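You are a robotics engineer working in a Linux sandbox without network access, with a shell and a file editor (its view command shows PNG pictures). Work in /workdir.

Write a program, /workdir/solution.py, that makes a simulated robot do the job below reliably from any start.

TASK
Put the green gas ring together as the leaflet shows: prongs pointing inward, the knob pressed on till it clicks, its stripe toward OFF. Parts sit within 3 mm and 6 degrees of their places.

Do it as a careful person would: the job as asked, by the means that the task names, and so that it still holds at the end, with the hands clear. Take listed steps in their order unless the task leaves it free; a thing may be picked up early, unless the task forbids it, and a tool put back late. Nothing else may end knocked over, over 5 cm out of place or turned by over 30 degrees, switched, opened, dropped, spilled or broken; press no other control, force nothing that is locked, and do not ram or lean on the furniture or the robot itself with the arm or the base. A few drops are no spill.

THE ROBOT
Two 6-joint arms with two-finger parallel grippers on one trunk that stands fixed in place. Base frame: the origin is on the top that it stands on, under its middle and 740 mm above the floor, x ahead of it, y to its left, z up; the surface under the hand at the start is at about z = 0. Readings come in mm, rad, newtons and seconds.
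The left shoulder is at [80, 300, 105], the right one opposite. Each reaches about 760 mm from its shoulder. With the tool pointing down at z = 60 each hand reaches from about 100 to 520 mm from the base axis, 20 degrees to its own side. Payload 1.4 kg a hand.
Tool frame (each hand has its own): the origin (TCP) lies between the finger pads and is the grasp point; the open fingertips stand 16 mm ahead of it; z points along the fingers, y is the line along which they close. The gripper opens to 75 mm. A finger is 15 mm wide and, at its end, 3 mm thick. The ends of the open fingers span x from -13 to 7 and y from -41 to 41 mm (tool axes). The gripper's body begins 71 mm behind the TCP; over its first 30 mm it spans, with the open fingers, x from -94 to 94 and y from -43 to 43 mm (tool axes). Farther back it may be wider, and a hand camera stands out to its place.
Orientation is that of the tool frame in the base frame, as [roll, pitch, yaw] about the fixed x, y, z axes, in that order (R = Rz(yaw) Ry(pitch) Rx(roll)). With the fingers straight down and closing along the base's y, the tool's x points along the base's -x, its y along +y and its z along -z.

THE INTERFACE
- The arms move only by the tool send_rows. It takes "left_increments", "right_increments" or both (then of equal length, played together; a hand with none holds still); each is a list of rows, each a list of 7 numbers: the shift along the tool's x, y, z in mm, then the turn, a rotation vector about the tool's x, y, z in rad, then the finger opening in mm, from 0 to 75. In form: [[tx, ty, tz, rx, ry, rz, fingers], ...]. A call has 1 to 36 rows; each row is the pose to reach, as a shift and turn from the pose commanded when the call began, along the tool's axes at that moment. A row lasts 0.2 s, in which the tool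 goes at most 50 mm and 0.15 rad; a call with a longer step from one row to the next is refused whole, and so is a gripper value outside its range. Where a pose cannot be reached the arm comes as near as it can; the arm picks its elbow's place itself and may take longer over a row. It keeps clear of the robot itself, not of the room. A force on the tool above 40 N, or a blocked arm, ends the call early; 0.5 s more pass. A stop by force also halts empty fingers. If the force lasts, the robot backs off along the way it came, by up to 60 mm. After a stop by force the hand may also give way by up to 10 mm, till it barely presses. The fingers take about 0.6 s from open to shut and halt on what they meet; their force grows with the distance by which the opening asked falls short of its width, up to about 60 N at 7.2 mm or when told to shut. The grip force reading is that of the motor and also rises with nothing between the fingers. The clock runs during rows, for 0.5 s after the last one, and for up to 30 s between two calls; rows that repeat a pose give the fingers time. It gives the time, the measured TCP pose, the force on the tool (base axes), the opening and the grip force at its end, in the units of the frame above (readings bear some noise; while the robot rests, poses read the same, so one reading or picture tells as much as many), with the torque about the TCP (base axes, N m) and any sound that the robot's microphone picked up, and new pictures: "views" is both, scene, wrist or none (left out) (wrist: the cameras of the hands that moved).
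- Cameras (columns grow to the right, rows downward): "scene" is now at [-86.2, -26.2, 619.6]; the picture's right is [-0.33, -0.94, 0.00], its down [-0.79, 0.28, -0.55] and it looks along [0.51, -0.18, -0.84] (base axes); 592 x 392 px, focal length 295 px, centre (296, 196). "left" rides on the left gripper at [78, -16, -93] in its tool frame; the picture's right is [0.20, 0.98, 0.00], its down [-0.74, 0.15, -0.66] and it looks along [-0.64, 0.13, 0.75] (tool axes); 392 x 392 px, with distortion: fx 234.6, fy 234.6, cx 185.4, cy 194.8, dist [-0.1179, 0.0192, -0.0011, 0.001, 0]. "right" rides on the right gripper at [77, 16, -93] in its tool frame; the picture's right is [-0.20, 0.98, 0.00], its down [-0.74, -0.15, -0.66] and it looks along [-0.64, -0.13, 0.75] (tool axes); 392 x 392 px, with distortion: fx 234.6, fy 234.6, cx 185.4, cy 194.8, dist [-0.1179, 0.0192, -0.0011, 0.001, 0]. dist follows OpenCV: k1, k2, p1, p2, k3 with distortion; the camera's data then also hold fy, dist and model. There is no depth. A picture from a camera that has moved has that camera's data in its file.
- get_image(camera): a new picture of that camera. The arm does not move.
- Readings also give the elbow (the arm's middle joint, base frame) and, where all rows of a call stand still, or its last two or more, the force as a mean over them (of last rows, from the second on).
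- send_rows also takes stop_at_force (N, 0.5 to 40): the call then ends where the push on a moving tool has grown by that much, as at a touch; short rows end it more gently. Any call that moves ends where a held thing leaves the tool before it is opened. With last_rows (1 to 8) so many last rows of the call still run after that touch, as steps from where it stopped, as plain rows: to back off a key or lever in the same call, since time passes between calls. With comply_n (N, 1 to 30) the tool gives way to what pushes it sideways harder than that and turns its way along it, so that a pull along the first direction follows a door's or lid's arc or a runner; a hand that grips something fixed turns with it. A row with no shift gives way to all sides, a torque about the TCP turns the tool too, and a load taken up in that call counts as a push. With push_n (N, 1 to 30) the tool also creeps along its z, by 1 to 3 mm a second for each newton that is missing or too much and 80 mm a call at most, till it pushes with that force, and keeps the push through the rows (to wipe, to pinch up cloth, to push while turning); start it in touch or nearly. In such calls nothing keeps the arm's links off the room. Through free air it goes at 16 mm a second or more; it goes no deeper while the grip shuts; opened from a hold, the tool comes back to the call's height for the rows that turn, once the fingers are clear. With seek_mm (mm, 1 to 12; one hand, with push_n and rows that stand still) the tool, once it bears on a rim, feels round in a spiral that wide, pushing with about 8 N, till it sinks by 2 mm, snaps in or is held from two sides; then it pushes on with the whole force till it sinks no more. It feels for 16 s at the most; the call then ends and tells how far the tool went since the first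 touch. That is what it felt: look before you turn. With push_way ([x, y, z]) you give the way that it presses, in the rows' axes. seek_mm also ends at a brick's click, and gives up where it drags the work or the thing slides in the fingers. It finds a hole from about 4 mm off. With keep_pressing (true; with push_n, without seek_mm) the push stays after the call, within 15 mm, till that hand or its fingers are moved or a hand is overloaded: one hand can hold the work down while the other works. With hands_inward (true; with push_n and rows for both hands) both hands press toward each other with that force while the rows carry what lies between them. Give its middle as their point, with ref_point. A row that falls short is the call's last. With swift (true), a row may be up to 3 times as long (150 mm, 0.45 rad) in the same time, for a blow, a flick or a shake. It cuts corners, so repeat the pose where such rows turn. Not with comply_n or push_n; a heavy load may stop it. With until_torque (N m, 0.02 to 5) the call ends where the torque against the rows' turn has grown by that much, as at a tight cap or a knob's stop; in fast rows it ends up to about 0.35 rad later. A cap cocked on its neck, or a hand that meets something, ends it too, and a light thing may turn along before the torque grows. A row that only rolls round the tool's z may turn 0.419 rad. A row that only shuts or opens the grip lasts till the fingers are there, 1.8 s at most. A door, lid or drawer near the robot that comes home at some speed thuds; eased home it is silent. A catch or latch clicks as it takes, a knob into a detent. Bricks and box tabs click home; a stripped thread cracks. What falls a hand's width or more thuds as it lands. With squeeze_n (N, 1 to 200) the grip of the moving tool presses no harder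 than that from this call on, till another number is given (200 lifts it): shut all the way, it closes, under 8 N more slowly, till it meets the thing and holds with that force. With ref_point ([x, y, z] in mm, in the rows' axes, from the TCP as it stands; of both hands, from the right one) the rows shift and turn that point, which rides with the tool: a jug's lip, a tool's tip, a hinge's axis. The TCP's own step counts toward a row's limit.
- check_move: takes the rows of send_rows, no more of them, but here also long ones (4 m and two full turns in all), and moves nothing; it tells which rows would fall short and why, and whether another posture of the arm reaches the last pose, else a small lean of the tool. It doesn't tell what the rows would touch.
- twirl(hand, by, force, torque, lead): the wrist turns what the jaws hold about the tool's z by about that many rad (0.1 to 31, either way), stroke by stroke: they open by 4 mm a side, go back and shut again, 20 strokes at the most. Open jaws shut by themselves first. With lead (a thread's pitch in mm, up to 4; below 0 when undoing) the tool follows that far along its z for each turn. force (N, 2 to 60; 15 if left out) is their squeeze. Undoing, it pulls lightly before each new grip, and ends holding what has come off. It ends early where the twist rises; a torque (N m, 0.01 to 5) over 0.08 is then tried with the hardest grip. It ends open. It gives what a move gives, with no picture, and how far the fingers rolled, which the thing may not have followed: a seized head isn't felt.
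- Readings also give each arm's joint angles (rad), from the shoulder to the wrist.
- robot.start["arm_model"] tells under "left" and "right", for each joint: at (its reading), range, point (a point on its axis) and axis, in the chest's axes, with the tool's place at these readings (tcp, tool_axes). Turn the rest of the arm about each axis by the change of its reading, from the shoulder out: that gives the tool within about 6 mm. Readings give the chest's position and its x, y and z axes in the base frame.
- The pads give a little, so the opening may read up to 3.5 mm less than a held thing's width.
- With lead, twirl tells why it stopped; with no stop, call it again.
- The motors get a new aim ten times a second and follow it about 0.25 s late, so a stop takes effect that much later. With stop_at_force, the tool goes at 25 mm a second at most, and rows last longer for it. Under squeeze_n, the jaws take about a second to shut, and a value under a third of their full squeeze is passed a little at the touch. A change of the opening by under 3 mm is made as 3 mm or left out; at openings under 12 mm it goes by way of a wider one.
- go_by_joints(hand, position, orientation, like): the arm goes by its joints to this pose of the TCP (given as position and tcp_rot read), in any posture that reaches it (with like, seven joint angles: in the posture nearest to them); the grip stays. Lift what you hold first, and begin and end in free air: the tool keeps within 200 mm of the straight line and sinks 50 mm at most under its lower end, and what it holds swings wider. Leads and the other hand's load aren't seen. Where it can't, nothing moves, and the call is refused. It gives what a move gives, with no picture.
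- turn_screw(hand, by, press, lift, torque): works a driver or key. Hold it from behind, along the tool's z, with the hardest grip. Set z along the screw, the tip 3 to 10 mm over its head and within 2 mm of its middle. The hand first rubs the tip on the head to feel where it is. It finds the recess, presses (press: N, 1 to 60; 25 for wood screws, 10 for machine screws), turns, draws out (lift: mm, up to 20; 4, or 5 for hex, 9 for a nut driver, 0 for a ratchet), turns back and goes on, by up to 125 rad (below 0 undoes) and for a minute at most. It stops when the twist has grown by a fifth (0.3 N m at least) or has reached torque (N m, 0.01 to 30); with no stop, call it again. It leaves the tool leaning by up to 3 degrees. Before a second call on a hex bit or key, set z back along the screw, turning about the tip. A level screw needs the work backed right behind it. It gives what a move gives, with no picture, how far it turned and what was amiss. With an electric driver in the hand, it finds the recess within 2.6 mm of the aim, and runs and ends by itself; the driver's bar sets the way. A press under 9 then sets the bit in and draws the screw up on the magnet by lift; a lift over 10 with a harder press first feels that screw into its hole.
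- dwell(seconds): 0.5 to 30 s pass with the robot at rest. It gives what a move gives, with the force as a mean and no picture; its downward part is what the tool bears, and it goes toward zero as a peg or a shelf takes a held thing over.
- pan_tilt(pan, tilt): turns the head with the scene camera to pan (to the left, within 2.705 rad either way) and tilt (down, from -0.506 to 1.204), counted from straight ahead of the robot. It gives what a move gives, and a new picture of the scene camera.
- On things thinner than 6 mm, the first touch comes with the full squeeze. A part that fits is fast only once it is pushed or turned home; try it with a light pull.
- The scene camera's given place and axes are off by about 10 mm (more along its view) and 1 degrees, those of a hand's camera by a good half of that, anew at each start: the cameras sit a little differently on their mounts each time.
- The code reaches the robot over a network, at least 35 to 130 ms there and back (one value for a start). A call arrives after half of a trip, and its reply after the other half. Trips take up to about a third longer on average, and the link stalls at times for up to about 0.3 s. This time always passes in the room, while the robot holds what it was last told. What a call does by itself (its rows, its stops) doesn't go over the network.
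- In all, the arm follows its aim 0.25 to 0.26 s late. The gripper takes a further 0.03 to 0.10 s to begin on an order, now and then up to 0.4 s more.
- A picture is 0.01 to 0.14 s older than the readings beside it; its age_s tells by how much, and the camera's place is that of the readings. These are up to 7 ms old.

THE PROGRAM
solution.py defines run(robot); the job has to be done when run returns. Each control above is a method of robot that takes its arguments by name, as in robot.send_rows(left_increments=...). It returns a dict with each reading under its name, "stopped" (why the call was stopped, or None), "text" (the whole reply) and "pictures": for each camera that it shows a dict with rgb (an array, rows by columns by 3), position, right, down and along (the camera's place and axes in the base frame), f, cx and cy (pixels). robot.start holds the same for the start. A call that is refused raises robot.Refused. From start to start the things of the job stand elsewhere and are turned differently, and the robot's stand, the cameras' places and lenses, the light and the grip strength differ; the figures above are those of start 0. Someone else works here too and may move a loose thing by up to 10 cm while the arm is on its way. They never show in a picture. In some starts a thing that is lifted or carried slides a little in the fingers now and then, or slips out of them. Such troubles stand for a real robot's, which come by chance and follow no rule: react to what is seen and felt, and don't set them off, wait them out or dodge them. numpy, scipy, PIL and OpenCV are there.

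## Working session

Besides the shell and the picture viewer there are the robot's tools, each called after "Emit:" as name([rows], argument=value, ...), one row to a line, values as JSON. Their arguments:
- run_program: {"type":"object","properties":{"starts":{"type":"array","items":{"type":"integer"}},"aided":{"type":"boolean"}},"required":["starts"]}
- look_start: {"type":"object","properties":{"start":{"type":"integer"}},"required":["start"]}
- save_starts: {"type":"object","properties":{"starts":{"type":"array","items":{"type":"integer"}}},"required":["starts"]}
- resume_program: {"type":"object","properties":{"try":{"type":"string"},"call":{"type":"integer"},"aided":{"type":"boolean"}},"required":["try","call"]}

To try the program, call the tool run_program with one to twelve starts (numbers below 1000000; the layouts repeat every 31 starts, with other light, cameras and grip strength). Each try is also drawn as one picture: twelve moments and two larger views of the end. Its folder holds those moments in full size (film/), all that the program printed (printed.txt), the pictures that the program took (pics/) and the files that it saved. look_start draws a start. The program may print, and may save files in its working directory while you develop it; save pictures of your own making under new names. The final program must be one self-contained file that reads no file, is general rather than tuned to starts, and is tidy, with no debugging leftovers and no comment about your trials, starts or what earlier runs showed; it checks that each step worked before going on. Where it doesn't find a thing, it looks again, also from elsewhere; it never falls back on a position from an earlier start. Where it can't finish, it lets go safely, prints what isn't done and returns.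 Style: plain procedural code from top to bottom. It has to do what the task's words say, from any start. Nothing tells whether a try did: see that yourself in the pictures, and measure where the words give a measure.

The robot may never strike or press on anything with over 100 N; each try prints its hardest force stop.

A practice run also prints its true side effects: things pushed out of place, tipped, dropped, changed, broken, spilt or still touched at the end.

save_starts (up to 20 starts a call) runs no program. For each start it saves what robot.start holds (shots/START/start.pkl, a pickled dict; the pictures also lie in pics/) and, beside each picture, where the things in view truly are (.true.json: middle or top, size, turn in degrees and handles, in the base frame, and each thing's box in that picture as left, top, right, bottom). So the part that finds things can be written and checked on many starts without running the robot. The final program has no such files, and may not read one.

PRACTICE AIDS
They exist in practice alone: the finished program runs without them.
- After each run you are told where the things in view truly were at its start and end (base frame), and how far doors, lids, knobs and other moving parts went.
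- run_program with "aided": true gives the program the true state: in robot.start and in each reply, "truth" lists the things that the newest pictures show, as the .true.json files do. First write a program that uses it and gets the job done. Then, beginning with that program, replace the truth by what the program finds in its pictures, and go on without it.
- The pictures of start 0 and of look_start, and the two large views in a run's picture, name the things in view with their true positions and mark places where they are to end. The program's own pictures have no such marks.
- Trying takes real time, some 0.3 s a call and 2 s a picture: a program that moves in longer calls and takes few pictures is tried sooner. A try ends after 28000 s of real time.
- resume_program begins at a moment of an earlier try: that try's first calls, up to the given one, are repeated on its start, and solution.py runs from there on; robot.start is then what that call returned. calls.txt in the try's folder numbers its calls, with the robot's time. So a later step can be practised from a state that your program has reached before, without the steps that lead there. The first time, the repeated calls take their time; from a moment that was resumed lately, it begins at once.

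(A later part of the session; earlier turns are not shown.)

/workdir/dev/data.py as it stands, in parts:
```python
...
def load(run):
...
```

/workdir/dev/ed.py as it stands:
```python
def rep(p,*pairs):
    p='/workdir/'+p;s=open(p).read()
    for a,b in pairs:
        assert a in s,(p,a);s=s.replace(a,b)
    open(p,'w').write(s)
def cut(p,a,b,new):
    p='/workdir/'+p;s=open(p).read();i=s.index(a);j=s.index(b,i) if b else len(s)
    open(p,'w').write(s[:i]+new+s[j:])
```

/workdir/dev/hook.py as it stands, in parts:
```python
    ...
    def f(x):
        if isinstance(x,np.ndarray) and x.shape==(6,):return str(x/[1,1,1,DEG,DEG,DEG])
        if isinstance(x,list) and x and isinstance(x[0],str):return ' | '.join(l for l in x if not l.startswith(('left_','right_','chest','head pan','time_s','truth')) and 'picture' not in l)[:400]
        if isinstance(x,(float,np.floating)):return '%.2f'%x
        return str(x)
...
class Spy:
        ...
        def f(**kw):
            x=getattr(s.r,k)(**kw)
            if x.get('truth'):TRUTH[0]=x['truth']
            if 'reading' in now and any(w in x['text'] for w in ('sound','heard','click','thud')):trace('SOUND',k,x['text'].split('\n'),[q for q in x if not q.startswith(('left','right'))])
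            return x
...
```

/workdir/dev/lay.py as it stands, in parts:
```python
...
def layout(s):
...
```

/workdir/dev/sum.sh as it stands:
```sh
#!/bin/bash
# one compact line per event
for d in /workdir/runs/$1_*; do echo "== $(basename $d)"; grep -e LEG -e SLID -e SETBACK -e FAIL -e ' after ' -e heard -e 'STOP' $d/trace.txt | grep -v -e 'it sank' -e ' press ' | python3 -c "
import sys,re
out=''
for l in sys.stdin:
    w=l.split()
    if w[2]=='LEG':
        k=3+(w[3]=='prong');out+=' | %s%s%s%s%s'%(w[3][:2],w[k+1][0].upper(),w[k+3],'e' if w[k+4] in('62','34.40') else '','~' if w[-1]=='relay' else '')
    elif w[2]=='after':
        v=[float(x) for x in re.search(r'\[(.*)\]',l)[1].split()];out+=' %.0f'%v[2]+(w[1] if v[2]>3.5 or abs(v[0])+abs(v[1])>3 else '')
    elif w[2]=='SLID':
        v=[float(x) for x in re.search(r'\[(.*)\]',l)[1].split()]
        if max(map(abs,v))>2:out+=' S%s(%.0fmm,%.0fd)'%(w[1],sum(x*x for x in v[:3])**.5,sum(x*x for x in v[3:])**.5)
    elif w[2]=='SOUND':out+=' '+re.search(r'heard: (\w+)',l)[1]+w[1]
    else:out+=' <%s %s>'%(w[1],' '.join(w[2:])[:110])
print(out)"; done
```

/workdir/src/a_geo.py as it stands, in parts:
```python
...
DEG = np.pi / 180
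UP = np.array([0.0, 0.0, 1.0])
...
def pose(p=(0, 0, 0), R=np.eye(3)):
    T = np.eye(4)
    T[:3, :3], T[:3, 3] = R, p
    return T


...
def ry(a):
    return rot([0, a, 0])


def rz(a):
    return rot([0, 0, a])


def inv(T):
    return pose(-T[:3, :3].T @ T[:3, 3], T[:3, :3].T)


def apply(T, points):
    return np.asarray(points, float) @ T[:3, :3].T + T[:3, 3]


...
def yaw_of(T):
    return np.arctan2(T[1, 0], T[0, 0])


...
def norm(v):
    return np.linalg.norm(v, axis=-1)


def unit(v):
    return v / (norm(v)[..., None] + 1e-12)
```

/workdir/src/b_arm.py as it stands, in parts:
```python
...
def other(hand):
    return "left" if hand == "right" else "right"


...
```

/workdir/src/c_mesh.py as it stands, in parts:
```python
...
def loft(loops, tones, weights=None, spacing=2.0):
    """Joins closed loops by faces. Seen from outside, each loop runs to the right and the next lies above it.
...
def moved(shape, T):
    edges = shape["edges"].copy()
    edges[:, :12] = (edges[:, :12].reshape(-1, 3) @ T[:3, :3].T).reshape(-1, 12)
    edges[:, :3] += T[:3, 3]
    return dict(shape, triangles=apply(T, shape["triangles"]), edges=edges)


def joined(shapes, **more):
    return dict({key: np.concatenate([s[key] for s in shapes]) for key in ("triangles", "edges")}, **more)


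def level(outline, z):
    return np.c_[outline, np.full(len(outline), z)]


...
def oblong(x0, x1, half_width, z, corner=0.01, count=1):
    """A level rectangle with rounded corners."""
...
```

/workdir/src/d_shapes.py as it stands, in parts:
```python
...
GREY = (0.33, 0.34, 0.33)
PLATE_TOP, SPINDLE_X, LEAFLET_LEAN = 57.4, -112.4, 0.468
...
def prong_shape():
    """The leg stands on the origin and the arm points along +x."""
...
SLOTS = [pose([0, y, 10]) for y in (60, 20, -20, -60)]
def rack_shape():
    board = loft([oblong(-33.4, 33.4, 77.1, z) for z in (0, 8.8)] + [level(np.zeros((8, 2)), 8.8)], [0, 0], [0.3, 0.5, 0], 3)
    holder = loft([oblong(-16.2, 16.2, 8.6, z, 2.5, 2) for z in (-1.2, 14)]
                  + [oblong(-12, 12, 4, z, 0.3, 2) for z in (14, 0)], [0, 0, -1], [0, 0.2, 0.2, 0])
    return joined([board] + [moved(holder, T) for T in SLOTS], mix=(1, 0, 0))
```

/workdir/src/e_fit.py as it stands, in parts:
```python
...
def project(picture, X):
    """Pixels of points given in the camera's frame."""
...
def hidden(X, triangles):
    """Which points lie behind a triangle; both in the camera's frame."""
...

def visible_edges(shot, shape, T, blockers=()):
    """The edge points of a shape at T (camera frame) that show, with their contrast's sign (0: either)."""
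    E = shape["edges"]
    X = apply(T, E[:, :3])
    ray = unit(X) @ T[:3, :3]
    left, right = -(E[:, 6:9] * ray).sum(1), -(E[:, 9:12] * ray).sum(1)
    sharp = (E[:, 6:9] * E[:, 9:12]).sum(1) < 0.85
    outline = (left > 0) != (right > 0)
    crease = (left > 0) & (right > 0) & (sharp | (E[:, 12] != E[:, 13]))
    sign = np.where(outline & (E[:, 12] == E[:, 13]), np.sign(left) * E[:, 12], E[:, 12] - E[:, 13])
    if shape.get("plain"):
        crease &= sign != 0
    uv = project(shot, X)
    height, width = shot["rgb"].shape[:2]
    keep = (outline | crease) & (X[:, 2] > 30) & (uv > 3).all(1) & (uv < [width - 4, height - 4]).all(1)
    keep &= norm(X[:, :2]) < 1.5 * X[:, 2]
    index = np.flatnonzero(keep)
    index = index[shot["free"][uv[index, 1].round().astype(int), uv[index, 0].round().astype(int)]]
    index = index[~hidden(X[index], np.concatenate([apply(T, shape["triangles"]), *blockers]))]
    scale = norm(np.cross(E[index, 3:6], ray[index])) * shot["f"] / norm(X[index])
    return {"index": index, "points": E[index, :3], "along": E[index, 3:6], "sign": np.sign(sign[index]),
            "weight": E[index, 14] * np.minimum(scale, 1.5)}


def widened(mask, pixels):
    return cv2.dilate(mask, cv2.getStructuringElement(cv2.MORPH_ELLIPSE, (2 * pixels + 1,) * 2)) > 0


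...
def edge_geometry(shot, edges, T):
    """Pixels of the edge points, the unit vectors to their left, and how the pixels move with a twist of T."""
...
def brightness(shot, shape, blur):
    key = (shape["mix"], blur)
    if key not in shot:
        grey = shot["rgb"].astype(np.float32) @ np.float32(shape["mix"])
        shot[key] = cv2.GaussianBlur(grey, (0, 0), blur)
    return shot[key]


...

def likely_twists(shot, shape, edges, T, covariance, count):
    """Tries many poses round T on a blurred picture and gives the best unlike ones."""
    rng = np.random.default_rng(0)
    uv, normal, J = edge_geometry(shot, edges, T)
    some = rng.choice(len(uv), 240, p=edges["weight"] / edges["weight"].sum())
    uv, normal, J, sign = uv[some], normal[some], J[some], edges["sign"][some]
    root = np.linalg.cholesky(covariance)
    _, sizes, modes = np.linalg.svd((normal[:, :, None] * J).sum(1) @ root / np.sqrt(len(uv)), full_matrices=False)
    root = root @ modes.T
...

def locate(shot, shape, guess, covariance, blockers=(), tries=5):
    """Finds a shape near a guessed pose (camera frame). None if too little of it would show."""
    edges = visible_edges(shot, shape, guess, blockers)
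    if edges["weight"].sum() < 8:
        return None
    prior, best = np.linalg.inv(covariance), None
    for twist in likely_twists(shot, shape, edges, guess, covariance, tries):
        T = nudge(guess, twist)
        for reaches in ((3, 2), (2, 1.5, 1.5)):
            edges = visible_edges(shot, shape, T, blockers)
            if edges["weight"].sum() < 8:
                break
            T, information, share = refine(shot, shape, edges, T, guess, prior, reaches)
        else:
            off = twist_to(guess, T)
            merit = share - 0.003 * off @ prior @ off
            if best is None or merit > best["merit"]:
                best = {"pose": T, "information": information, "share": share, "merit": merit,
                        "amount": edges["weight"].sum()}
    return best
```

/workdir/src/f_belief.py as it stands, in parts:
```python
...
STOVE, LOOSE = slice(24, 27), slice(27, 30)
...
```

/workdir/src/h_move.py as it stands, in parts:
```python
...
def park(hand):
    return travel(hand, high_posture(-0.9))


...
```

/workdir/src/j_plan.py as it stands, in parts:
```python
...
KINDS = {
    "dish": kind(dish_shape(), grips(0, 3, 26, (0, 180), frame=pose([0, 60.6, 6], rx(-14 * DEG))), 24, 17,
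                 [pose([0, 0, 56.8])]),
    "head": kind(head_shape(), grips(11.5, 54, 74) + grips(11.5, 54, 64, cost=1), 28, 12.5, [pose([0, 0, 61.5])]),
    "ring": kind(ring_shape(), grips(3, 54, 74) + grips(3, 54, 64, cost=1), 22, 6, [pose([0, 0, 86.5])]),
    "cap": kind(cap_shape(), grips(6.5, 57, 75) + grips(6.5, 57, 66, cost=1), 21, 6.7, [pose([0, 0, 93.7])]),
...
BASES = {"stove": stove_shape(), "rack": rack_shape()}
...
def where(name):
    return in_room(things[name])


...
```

```bash
cd /workdir
python3 - <<'E'
import sys;sys.path.insert(0,'dev')
from ed import *
cut('src/e_fit.py','def visible_edges','def widened','''def in_picture(shot, X):
    """Which points (camera frame) fall on free pixels."""
    height, width = shot["free"].shape
    u, v = np.moveaxis(project(shot, X).round().astype(int), -1, 0)
    inside = (X[..., 2] > 30) & (norm(X[..., :2]) < 1.5 * X[..., 2]) & (u > 2) & (v > 2) & (u < width - 3) & (v < height - 3)
    return inside & shot["free"][v.clip(0, height - 1), u.clip(0, width - 1)]


def visible_edges(shot, shape, T, blockers=(), cropped=True):
    """The edge points of a shape at T (camera frame) that show, with their contrast's sign (0: either)."""
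    E = shape["edges"]
    X = apply(T, E[:, :3])
    ray = unit(X) @ T[:3, :3]
    left, right = -(E[:, 6:9] * ray).sum(1), -(E[:, 9:12] * ray).sum(1)
    sharp = (E[:, 6:9] * E[:, 9:12]).sum(1) < 0.85
    outline = (left > 0) != (right > 0)
    crease = (left > 0) & (right > 0) & (sharp | (E[:, 12] != E[:, 13]))
    sign = np.where(outline & (E[:, 12] == E[:, 13]), np.sign(left) * E[:, 12], E[:, 12] - E[:, 13])
    if shape.get("plain"):
        crease &= sign != 0
    index = np.flatnonzero(outline | crease)
    if cropped:
        index = index[in_picture(shot, X[index])]
    index = index[~hidden(X[index], np.concatenate([apply(T, shape["triangles"]), *blockers]))]
    scale = norm(np.cross(E[index, 3:6], ray[index])) * shot["f"] / norm(X[index])
    return {"index": index, "points": E[index, :3], "along": E[index, 3:6], "sign": np.sign(sign[index]),
            "weight": E[index, 14] * np.minimum(scale, 1.5)}


''')
cut('src/e_fit.py','def likely_twists','def locate','''def some_edges(edges, count):
    """That many of the edge points, spread by their weight."""
    total = np.cumsum(edges["weight"])
    index = np.searchsorted(total, (np.arange(count) + 0.5) / count * total[-1])
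    return {key: value[index] for key, value in edges.items()}


def agreement(shot, shape, blur, uv, normal, sign):
    """For each row of pixels uv: how well the blurred picture has edges there that run as expected, from -1 to 1."""
    key = (shape["mix"], blur, "slopes")
    if key not in shot:
        grey = brightness(shot, shape, blur)
        slopes = np.dstack([cv2.Sobel(grey, -1, 1, 0), cv2.Sobel(grey, -1, 0, 1)]) / 8
        shot[key] = slopes / (norm(slopes)[..., None] + 3.5 / blur) * shot["free"][..., None]
    met = cv2.remap(shot[key], uv.astype(np.float32), None, cv2.INTER_LINEAR)
    met = met[..., 0] * normal[:, 0].astype(np.float32) + met[..., 1] * normal[:, 1].astype(np.float32)
    return np.where(sign == 0, met * met, met * np.abs(met) * sign.astype(np.float32)).mean(1)


def likely_twists(shot, shape, edges, T, covariance, count):
    """Tries many poses round T on a blurred picture and gives the best unlike ones."""
    rng, edges = np.random.default_rng(0), some_edges(edges, 240)
    uv, normal, J = edge_geometry(shot, edges, T)
    root = np.linalg.cholesky(covariance)
    _, sizes, modes = np.linalg.svd((normal[:, :, None] * J).sum(1) @ root / np.sqrt(len(uv)), full_matrices=False)
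    root = root @ modes.T
    to_pixels = (J @ root).reshape(-1, 6).T

    def score(draws, blur):
        pixels = uv + (draws @ to_pixels).reshape(len(draws), -1, 2)
        return agreement(shot, shape, blur, pixels, normal, edges["sign"]) - 0.002 * (draws ** 2).sum(1)

    draws = rng.normal(size=(int(np.clip(np.prod(1 + 1.5 * sizes), 200, 12000)), 6)) * 1.2 * (sizes > 0.4)
    draws[0] = 0
    for blur, keep, jitter in ((1.8, 60, 1.2), (1.4, 30, 0.7), (1.0, 30, 0.4)):
        draws = draws[np.argsort(-score(draws, blur))[:keep]]
        trials = draws[:, None] + rng.normal(size=(len(draws), 24, 6)) * np.minimum(jitter / sizes, 0.4)
        trials[:, 0] = draws
        draws = trials[np.arange(len(draws)), score(trials.reshape(-1, 6), blur).reshape(-1, 24).argmax(1)]
    chosen = []
    for draw in draws[np.argsort(-score(draws, 1.0))]:
        if all(norm((draw - taken) * sizes) > 1.2 for taken in chosen):
            chosen.append(draw)
    return [root @ draw for draw in chosen[:count]]


''')
rep('src/e_fit.py',('''    edges = visible_edges(shot, shape, guess, blockers)
    if edges["weight"].sum() < 8:
        return None''','''    shot, edges = dict(shot), visible_edges(shot, shape, guess, blockers)
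    if edges["weight"].sum() < 8:
        return None'''))
s=open('src/e_fit.py').read().rstrip('\n')+'''


def scan(shot, camera, shape, centre, radius, yaws, step):
    """Tries a shape all over the table within a radius. Gives (agreement, pose) for the best places, apart from each other."""
    shot, view, size = dict(shot), inv(camera), min(np.ptp(shape["triangles"].reshape(-1, 3), axis=0)[:2])
    line = np.arange(-radius, radius, step)
    places = level(np.stack(np.meshgrid(line, line), -1).reshape(-1, 2) + centre[:2], 0)
    places = places[(norm((places - centre)[:, :2]) < radius) & in_picture(shot, apply(view, places + 10 * UP))]
    cells = (places[:, :2] // (0.25 * camera[2, 3])) @ [1, 1000]
    found = []
    for cell in np.unique(cells):
        members = places[cells == cell]
        middle = members.mean(0)
        shifts = ((members - middle) @ view[:3, :3].T).astype(np.float32)
        blur = max(0.8, round(1.2 * step * shot["f"] / norm(apply(view, middle))) / 2)
        for yaw in yaws:
            T = view @ pose(middle, rz(yaw))
            edges = some_edges(visible_edges(shot, shape, T, cropped=False), 100)
            uv = project(shot, apply(T, edges["points"]).astype(np.float32) + shifts[:, None])
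            score = agreement(shot, shape, blur, uv, edge_geometry(shot, edges, T)[1], edges["sign"])
            found += [(score[i], pose(members[i], rz(yaw))) for i in np.argsort(-score)[:12]]
    best = []
    for score, T in sorted(found, key=lambda f: -f[0]):
        if len(best) < 4 and all(norm((T - U)[:3, 3]) > 0.6 * size for _, U in best):
            best.append((score, T))
    return best


'''
open('src/e_fit.py','w').write(s)
s=open('src/d_shapes.py').read().rstrip('\n')+'''


def leaflet_shape():
    """The sheet's lower edge lies on the y axis, and the sheet leans toward +x."""
    sheet = loft([oblong(0, 297, 210, 0), oblong(0, 297, 210, 0.5), level(np.tile([150, 0], (8, 1)), 0.5)], [0, 0], [0, 1, 0], 8)
    return joined([moved(sheet, pose(R=ry(LEAFLET_LEAN - np.pi / 2)))], mix=GREY)


'''
open('src/d_shapes.py','w').write(s)
E
cd dev; cat > de1.py <<'E'
from lay import *
def cam(p):return pose(p['position'],np.array([p['right'],p['down'],p['along']]).T)
def scene(s):
    S=pickle.load(open(f'/workdir/shots/{s}/start.pkl','rb'));p=dict(S['pictures']['scene']);p['free']=np.ones(p['rgb'].shape[:2],bool);return S,p
RACK=joined([rack_shape()]+[moved(prong_shape(),T) for T in SLOTS],mix=(1,0,0))
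if __name__=='__main__':
  for s in map(int,sys.argv[1:]):
    S,p=scene(s);L=layout(s);C=cam(p);out=[];t0=time.time()
    c=L['stove'][:3,3];y=yaw_of(L['stove'])
    for n,shape,cen,r,yaws,step in [('stove',BASES['stove'],np.array([300,150,0]),600,np.arange(-60,61,5)*DEG,8),
        ('leaflet',leaflet_shape(),apply(L['stove'],[150,0,0]),200,y+np.arange(-15,16,2.5)*DEG,6),
        ('rack',RACK,c,450,y+np.arange(-48,49,8)*DEG,6)]+[(n,KINDS[n]['shape'],c,500,[0] if n!='knob' else np.arange(0,360,30)*DEG,3) for n in ('dish','head','ring','cap','knob')]:
        B=scan(p,C,shape,cen,r,yaws,step)
        if n not in L:out.append('%s ? %.2f'%(n[:2],B[0][0]));continue
        d=[norm((T-L[n])[:3,3]) for _,T in B]
        good=[b[0] for b,x in zip(B,d) if x<35];bad=[b[0] for b,x in zip(B,d) if x>=35]
        out.append('%s %s/%2d%s'%(n[:2],'%2d'%(100*good[0]) if good else '--',100*bad[0] if bad else 0,' ' if d[0]<35 else '*'))
    print('%2d'%s,'  '.join(out),'%.0fs'%(time.time()-t0),flush=True)
E
export OMP_NUM_THREADS=1 OPENBLAS_NUM_THREADS=1; (python3 de1.py $(seq 0 15) > /tmp/l1 2>&1 & python3 de1.py $(seq 16 31) > /tmp/l2 2>&1; wait); cat /tmp/l1 /tmp/l2
```

```text
 0 st 38/30   le ? 0.55  ra 50/24   di 51/24   he 73/45   ri 72/29   ca 60/45   kn 40/47* 15s
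 1 st 26/24   le ? 0.38  ra 53/28   di 57/21   he 40/45*  ri 52/23   ca 59/59*  kn 42/37  15s
 2 st 39/27   le 38/28   ra 49/26   di 45/32   he --/46*  ri ? 0.22  ca 53/43   kn 42/45* 16s
 3 st 41/27   le 49/34   ra 58/37   di 38/32   he 59/48   ri 53/25   ca 63/53   kn 46/47* 16s
 4 st 34/30   le 48/31   ra 52/28   di 50/28   he 60/49   ri 54/22   ca 46/48*  kn 47/47  17s
 5 st --/25*  le 33/25   ra 53/26   di 45/19   he 34/42*  ri 52/21   ca 65/47   kn 47/31  15s
 6 st 33/29   le 60/35   ra 40/26   di 53/29   he 68/47   ri 62/20   ca 50/47   kn --/46* 13s
 7 st 31/27   le 54/39   ra 57/29   di 56/28   he 58/46   ri 69/20   ca 62/49   kn --/46* 13s
 8 st 33/28   le --/47*  ra 47/28   di 45/24   he --/49*  ri 19/26*  ca 57/48   kn 44/45* 17s
 9 st 23/23   le ? 0.32  ra 49/29   di 59/19   he 55/51   ri 56/22   ca 59/49   kn 42/40  12s
10 st 32/27   le 47/30   ra 53/32   di 46/30   he --/49*  ri 65/23   ca 53/46   kn 46/47* 10s
11 st --/23*  le ? 0.35  ra 49/27   di 59/20   he 41/45*  ri 54/18   ca 64/57   kn 56/43  11s
12 st 35/30   le 42/26   ra 56/31   di 57/27   he --/48*  ri 71/21   ca 62/58   kn 53/48  11s
13 st 38/29   le 50/32   ra 53/30   di 52/29   he 45/48*  ri 25/24   ca 61/44   kn 44/45* 11s
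14 st --/25*  le ? 0.38  ra 52/39   di 46/19   he 43/44*  ri 49/23   ca 61/57   kn 51/37  11s
15 st 21/25*  le ? 0.36  ra 56/34   di --/51*  he 40/43*  ri 53/22   ca 57/52   kn 43/34  10s
16 st 25/24   le ? 0.33  ra 53/34   di 59/21   he 42/42*  ri 55/21   ca 57/54   kn 46/34  13s
17 st 33/29   le 57/40   ra --/47*  di 63/26   he 61/42   ri 73/17   ca --/40*  kn --/53* 17s
18 st 24/27*  le 37/29   ra 56/35   di 60/21   he 40/44*  ri 56/25   ca 69/58   kn 41/34  13s
19 st 27/26   le 43/31   ra 55/26   di 62/21   he 58/46   ri 61/21   ca 56/66*  kn 51/41  13s
20 st 40/29   le 41/31   ra 51/34   di 53/23   he --/45*  ri 74/23   ca 62/45   kn 45/42  18s
21 st 37/28   le 64/37   ra 53/27   di 54/30   he 63/49   ri 45/24   ca 63/48   kn 47/50* 15s
22 st 33/29   le 49/29   ra 48/28   di 48/24   he 62/46   ri 68/20   ca 54/46   kn 52/43  15s
23 st 36/30   le --/45*  ra 53/27   di 51/27   he 71/48   ri 48/21   ca 59/48   kn 45/48* 12s
24 st 25/21   le 39/27   ra 47/21   di --/19*  he 38/37   ri 61/19   ca 54/50   kn 44/34  15s
25 st 24/23   le 40/28   ra 49/31   di 42/20   he 44/42   ri 54/20   ca 61/55   kn 49/34  14s
26 st 41/31   le 57/38   ra 55/33   di 60/26   he 74/46   ri 65/30   ca 62/52   kn 49/53* 12s
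27 st 39/29   le 60/41   ra 55/30   di 52/28   he 45/47*  ri 71/27   ca --/47*  kn 47/48* 13s
28 st 36/26   le 51/35   ra 47/34   di 42/23   he 47/45   ri 64/24   ca 64/55   kn 39/46* 13s
29 st 27/26   le ? 0.42  ra 58/31   di 56/30   he 63/50   ri 66/32   ca 60/51   kn 40/48* 11s
30 st 41/26   le 39/22   ra 52/30   di 53/19   he --/44*  ri 75/22   ca 54/43   kn 52/42  14s
31 st 33/26   le ? 0.49  ra 52/35   di 54/32   he 72/50   ri 69/23   ca 61/48   kn 46/48* 13s
```

```bash
cd /workdir; ls; ls src dev; wc -l src/*.py dev/*.py; cat src/a_geo.py src/b_arm.py
```

```text
dev
pics
runs
shots
solution.py
src
start0
tab.py
v
dev:
build.py
cal1.py
cal2.py
data.py
de1.py
e1.py
e2.py
e3.py
e4.py
e5.py
e6.py
ed.py
fi0.py
fi1.py
hook.py
k1.py
k2.py
k3.py
k4.py
k5.py
k6.py
lay.py
mont.py
pa1.pkl
pa1.py
pa2.py
pr1.py
pv.py
sc1.py
sc2.py
st1.py
st2.py
st3.py
sum.sh
sv.py
t1.py
t2.py
t3.py
tr.sh
tx.py
v0.py
x_base.py
x_kin.py
x_look.py
xl.py

src:
a_geo.py
b_arm.py
c_mesh.py
d_shapes.py
e_fit.py
f_belief.py
g_room.py
h_move.py
j_plan.py
k_hand.py
    88 src/a_geo.py
    56 src/b_arm.py
    68 src/c_mesh.py
    83 src/d_shapes.py
   231 src/e_fit.py
    94 src/f_belief.py
    71 src/g_room.py
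   189 src/h_move.py
   173 src/j_plan.py
   210 src/k_hand.py
     5 dev/build.py
    47 dev/cal1.py
    24 dev/cal2.py
    33 dev/data.py
    18 dev/de1.py
    37 dev/e1.py
    16 dev/e2.py
    23 dev/e3.py
    45 dev/e4.py
    36 dev/e5.py
    37 dev/e6.py
     8 dev/ed.py
    18 dev/fi0.py
    71 dev/fi1.py
    48 dev/hook.py
    17 dev/k1.py
    17 dev/k2.py
    12 dev/k3.py
    13 dev/k4.py
    14 dev/k5.py
    30 dev/k6.py
    44 dev/lay.py
    11 dev/mont.py
    22 dev/pa1.py
    39 dev/pa2.py
    26 dev/pr1.py
    16 dev/pv.py
    25 dev/sc1.py
    42 dev/sc2.py
    35 dev/st1.py
    12 dev/st2.py
    20 dev/st3.py
    11 dev/sv.py
    50 dev/t1.py
    78 dev/t2.py
    20 dev/t3.py
    17 dev/tx.py
    68 dev/v0.py
    38 dev/x_base.py
    27 dev/x_kin.py
    37 dev/x_look.py
   113 dev/xl.py
  2583 total
import cv2
import numpy as np
from scipy.spatial.transform import Rotation

# ---------------------------------------------------------------------------
# Poses: 4 x 4 matrices, mm and rad
# ---------------------------------------------------------------------------

DEG = np.pi / 180
UP = np.array([0.0, 0.0, 1.0])


def rot(vector):
    return cv2.Rodrigues(np.array(vector, float))[0]


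def rot_vector(R):
    return Rotation.from_matrix(R[:3, :3]).as_rotvec()


def pose(p=(0, 0, 0), R=np.eye(3)):
    T = np.eye(4)
    T[:3, :3], T[:3, 3] = R, p
    return T


def rx(a):
    return rot([a, 0, 0])


def ry(a):
    return rot([0, a, 0])


def rz(a):
    return rot([0, 0, a])


def inv(T):
    return pose(-T[:3, :3].T @ T[:3, 3], T[:3, :3].T)


def apply(T, points):
    return np.asarray(points, float) @ T[:3, :3].T + T[:3, 3]


def nudge(T, twist):
    """T shifted and turned along its own axes."""
    return T @ pose(twist[:3], rot(twist[3:]))


def twist_to(A, B):
    """The twist for which nudge(A, twist) is B."""
    D = inv(A) @ B
    return np.r_[D[:3, 3], rot_vector(D)]


def adjoint(T):
    """Turns a twist about T's own frame into one about the frame that T is given in."""
    R = T[:3, :3]
    return np.block([[R, np.cross(T[:3, 3], R.T).T], [np.zeros((3, 3)), R]])


def spread(x, y, z, about_x, about_y, about_z):
    """A covariance from standard deviations in mm and degrees."""
    return np.diag(np.array([x, y, z, about_x * DEG, about_y * DEG, about_z * DEG]) ** 2)


def yaw_of(T):
    return np.arctan2(T[1, 0], T[0, 0])


def lean_of(T):
    return np.arccos(np.clip(T[2, 2], -1, 1))


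def wrap(a):
    return (a + np.pi) % (2 * np.pi) - np.pi


def norm(v):
    return np.linalg.norm(v, axis=-1)


def unit(v):
    return v / (norm(v)[..., None] + 1e-12)


# ---------------------------------------------------------------------------
# The arms
# ---------------------------------------------------------------------------

SIDE = {"left": 1, "right": -1}
UPPER_ARM, FOREARM, ELBOW_BEND, WRIST, HAND, CRANK = 264.0, 252.24, 0.2402, 74.0, 166.2, 44.0
LOWEST = np.array([-2.583, -1.535, 0.33, -1.535, 0.035, -2.059])
HIGHEST = np.array([3.019, 2.059, 3.054, 1.535, 3.106, 2.059])
DOWN = np.diag([-1.0, 1.0, -1.0])


def other(hand):
    return "left" if hand == "right" else "right"


def foot(hand):
    return np.array([60.0, 300.0 * SIDE[hand], 105.0])


def links(hand, q):
    """The shoulder, elbow, wrist and roll joint, and the tool's pose."""
    s = SIDE[hand]
    A = rz(-s * q[0])
    shoulder = foot(hand) + 20 * A[:, 0]
    elbow = shoulder + UPPER_ARM * A @ ry(q[1]) @ UP
    wrist = elbow + FOREARM * A @ ry(q[1] + q[2] - ELBOW_BEND) @ UP
    R = A @ ry(q[1] + q[2] + q[3])
    roller = wrist + WRIST * R[:, 2]
    R = R @ rx(s * (np.pi / 2 - q[4])) @ rz(-s * q[5])
    return np.array([shoulder, elbow, wrist, roller]), pose(roller + R @ [CRANK, 0, HAND], R)


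def forward(hand, q):
    return links(hand, q)[1]


def inverse(hand, T):
    """Joint angles for a tool pose; beyond the arm's length the elbow's angle falls below its range."""
    s = SIDE[hand]
    W = apply(T, [-CRANK, 0, -HAND]) - foot(hand)
    bearing = np.arctan2(W[1], W[0])
    M = rz(-bearing) @ T[:3, :3]
    pitch = np.arctan2(M[0, 2], M[2, 2]) % (2 * np.pi)
    r, z = norm(W[:2]) - 20 - WRIST * np.sin(pitch), W[2] - WRIST * np.cos(pitch)
    c = (r * r + z * z - UPPER_ARM ** 2 - FOREARM ** 2) / (2 * UPPER_ARM * FOREARM)
    bend = np.arccos(np.clip(c, -1, 1))
    shoulder = np.arctan2(r, z) - np.arctan2(FOREARM * np.sin(bend), UPPER_ARM + FOREARM * np.cos(bend))
    return np.array([-s * bearing, shoulder, bend + ELBOW_BEND, pitch - shoulder - bend - ELBOW_BEND,
                     np.pi / 2 + s * np.arcsin(np.clip(M[1, 2], -1, 1)), -s * np.arctan2(M[1, 0], M[1, 1])])


def leeway(q):
    """How far the joints are from their limits, and the arm from its full length."""
    return min((q - LOWEST).min(), (HIGHEST - q).min(), 1.7 * (1 - np.cos((q[2] - ELBOW_BEND) / 2)))
```

```bash
cd /workdir; cat src/c_mesh.py src/d_shapes.py
```

```text
# ---------------------------------------------------------------------------
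# Shapes: triangles that hide things, and points on the edges that show in pictures
# ---------------------------------------------------------------------------

def loft(loops, tones, weights=None, spacing=2.0):
    """Joins closed loops by faces. Seen from outside, each loop runs to the right and the next lies above it.

    tones: how bright each band of faces looks (0 is like the background); weights: how far each loop's edge is trusted.
    """
    V = np.array(loops, float)
    W = np.roll(V, -1, axis=1)
    N = unit(np.cross(W[1:] - V[:-1], V[1:] - W[:-1]))
    weights = np.ones(len(V)) if weights is None else weights
    triangles = np.concatenate([np.stack([V[:-1], W[:-1], W[1:]], 2), np.stack([V[:-1], W[1:], V[1:]], 2)])
    edges = []
    for i in range(len(V)):
        below, above = max(i - 1, 0), min(i, len(N) - 1)
        for j in range(V.shape[1]):
            tone = tones[below] if i else 0
            edges.append((V[i, j], W[i, j], N[above, j], N[below, j], tones[above], tone, weights[i]))
            if i < len(N):
                edges.append((V[i, j], V[i + 1, j], N[i, j - 1], N[i, j], tones[i], tones[i],
                              max(weights[i], weights[i + 1])))
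    rows = []
    for a, b, left, right, left_tone, right_tone, weight in edges:
        length = norm(b - a)
        if length > 1e-6 and weight > 0:
            count = int(np.ceil(length / spacing))
            rows += [np.r_[a + (b - a) * (k + 0.5) / count, (b - a) / length, left, right, left_tone, right_tone,
                           weight * length / count / spacing] for k in range(count)]
    return {"triangles": triangles.reshape(-1, 3, 3), "edges": np.array(rows).reshape(-1, 15)}


def moved(shape, T):
    edges = shape["edges"].copy()
    edges[:, :12] = (edges[:, :12].reshape(-1, 3) @ T[:3, :3].T).reshape(-1, 12)
    edges[:, :3] += T[:3, 3]
    return dict(shape, triangles=apply(T, shape["triangles"]), edges=edges)


def joined(shapes, **more):
    return dict({key: np.concatenate([s[key] for s in shapes]) for key in ("triangles", "edges")}, **more)


def level(outline, z):
    return np.c_[outline, np.full(len(outline), z)]


def circle(radius, z, count=48):
    a = np.arange(count) * 2 * np.pi / count
    return level(radius * np.c_[np.cos(a), np.sin(a)], z)


def oblong(x0, x1, half_width, z, corner=0.01, count=1):
    """A level rectangle with rounded corners."""
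    points = []
    for k, (x, y) in enumerate([(x1 - corner, half_width - corner), (x0 + corner, half_width - corner),
                                (x0 + corner, corner - half_width), (x1 - corner, corner - half_width)]):
        a = (k + np.linspace(0, 1, count + 1)) * np.pi / 2
        points += list(np.c_[x + corner * np.cos(a), y + corner * np.sin(a)])
    return level(np.array(points), z)


def turned(profile, count=48):
    """A round shape from (radius, z, weight of this edge, tone of the face that follows)."""
    return loft([circle(r, z, count) for r, z, _, _ in profile], [p[3] for p in profile], [p[2] for p in profile])


FINGER = [(-62, 7, -72, 26, 4), (-47, 7, -62, 22.6, 3.2), (-11, 7, -28.7, 7.5, 0.85), (16, 7, -5.2, 2.8, 0)]


def fingers_shape(opening):
    """Each row of FINGER is a section: z, front x, back x, and the outer and inner y from the pad."""
    loops = [[(front, inner, z), (front, outer, z), (back, min(outer, inner + 3), z), (back, inner, z)]
             for z, front, back, outer, inner in FINGER]
    loops = np.array(loops + [[(0, 1.5, 16)] * 4]) + [0, opening / 2, 0]
    return joined([loft(side, [-1] * 4, [0, 0.5, 1, 1, 0]) for side in (loops, loops[:, ::-1] * [1, -1, 1])],
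                  mix=GREY, plain=True)


GREY = (0.33, 0.34, 0.33)
PLATE_TOP, SPINDLE_X, LEAFLET_LEAN = 57.4, -112.4, 0.468
SOCKETS = [pose(R=rz(a * DEG)) @ pose([88.3, 0, 0]) for a in (45, -45, 135, -135)]


def stove_shape():
    plate = loft([oblong(-143.1, 103, 103, z, 14.8, 5) for z in (8, PLATE_TOP)] + [level(np.zeros((24, 2)), PLATE_TOP)],
                 [0, 0], [0, 0.5, 0], 4)
    socket = loft([oblong(-15.2, 15.2, 7, PLATE_TOP, 2.5, 2), oblong(-15.2, 15.2, 7, 70.7, 2.5, 2),
                   oblong(-11.7, 11.7, 3.43, 70.7, 0.3, 2), oblong(-11.7, 11.7, 3.43, PLATE_TOP, 0.3, 2)],
                  [0, 0, -1], [0, 0.3, 1, 0])
    collar = turned([(20, PLATE_TOP, 0, 0), (20, 74, 0.3, 0), (12.8, 74, 1, -1), (12.8, PLATE_TOP, 0, 0)])
    boss = turned([(8.3, PLATE_TOP, 0, 0), (8.3, 60.4, 0.5, 0), (0, 60.4, 0, 0)], 24)
    spindle = turned([(2.93, 60.4, 1, -1), (2.93, 68.9, 1, -1), (0, 68.9, 0, 0)], 16)
    return joined([plate, collar, moved(joined([boss, spindle]), pose([SPINDLE_X, 0, 0]))]
                  + [moved(socket, T) for T in SOCKETS], mix=(0.1, 0.3, 0.6))


def dish_shape():
    return joined([turned([(60.3, 0, 0.5, -1), (66, 16.5, 1, -1), (62.5, 19, 0.5, -1), (58.85, 3.2, 0.3, -1),
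                           (20.2, 0.8, 1, -1), (20.2, 0, 1, -1)], 64)], mix=(1, 0, 0))


def head_shape():
    return joined([turned([(12.3, 0, 0.3, 0), (12.3, 14.1, 0, 0), (27, 14.1, 0.5, 0), (27, 25, 1, 0), (18.1, 25, 0.5, 0),
                           (18.1, 31, 0.5, 0), (15.2, 31, 1, -1), (8.8, 20, 0.3, -2), (8.8, 0, 0, 0)])], mix=GREY)


def ring_shape():
    return joined([turned([(27, 0, 1, -1), (27, 13.4, 1, -1), (18.7, 13.4, 1, -1), (18.7, 0, 1, -1)])],
                  mix=(-0.5, -0.5, 1), plain=True)


def cap_shape():
    return joined([turned([(18, 0, 0.3, -1), (18, 6.7, 0, -1), (28.5, 6.7, 1, -1), (28.5, 14.7, 1, -1),
                           (26.2, 17, 1, -1), (0, 17, 0, -1)])], mix=GREY)


def knob_shape():
    """The white stripe lies on the +x half of the fin."""
    disc = turned([(17.1, 0, 1, -1), (17.2, 9.2, 1, -1), (0, 9.2, 0, -1)], 32)
    fin = loft([oblong(-16, 16, 5.3, 9.2), oblong(-15.8, 15.8, 5.4, 26.9), oblong(1.8, 14.9, 1.5, 26.9),
                level(np.tile([8.4, 0], (8, 1)), 26.9)], [-1, -1, 1], [0, 1, 1.5, 0], 1.5)
    return joined([disc, fin], mix=GREY)


def prong_shape():
    """The leg stands on the origin and the arm points along +x."""
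    outline = np.array([(-10.8, 0), (10.8, 0), (10.8, 55), (51.1, 63.8), (51.1, 68), (-4.6, 68), (-10.8, 57.8)])
    spine = np.array([(0, 8), (0, 8), (2, 60), (47, 66), (47, 66), (2, 60), (2, 60)])
    plate = loft([level(spine, -2.95), level(outline, -2.95), level(outline, 2.95), level(spine, 2.95)],
                 [-1, -1, -1], [0, 1, 1, 0])
    return joined([moved(plate, pose(R=rx(np.pi / 2)))], mix=(1, 0, 0))


SLOTS = [pose([0, y, 10]) for y in (60, 20, -20, -60)]


def rack_shape():
    board = loft([oblong(-33.4, 33.4, 77.1, z) for z in (0, 8.8)] + [level(np.zeros((8, 2)), 8.8)], [0, 0], [0.3, 0.5, 0], 3)
    holder = loft([oblong(-16.2, 16.2, 8.6, z, 2.5, 2) for z in (-1.2, 14)]
                  + [oblong(-12, 12, 4, z, 0.3, 2) for z in (14, 0)], [0, 0, -1], [0, 0.2, 0.2, 0])
    return joined([board] + [moved(holder, T) for T in SLOTS], mix=(1, 0, 0))


def leaflet_shape():
    """The sheet's lower edge lies on the y axis, and the sheet leans toward +x."""
    sheet = loft([oblong(0, 297, 210, 0), oblong(0, 297, 210, 0.5), level(np.tile([150, 0], (8, 1)), 0.5)], [0, 0], [0, 1, 0], 8)
    return joined([moved(sheet, pose(R=ry(LEAFLET_LEAN - np.pi / 2)))], mix=GREY)
```

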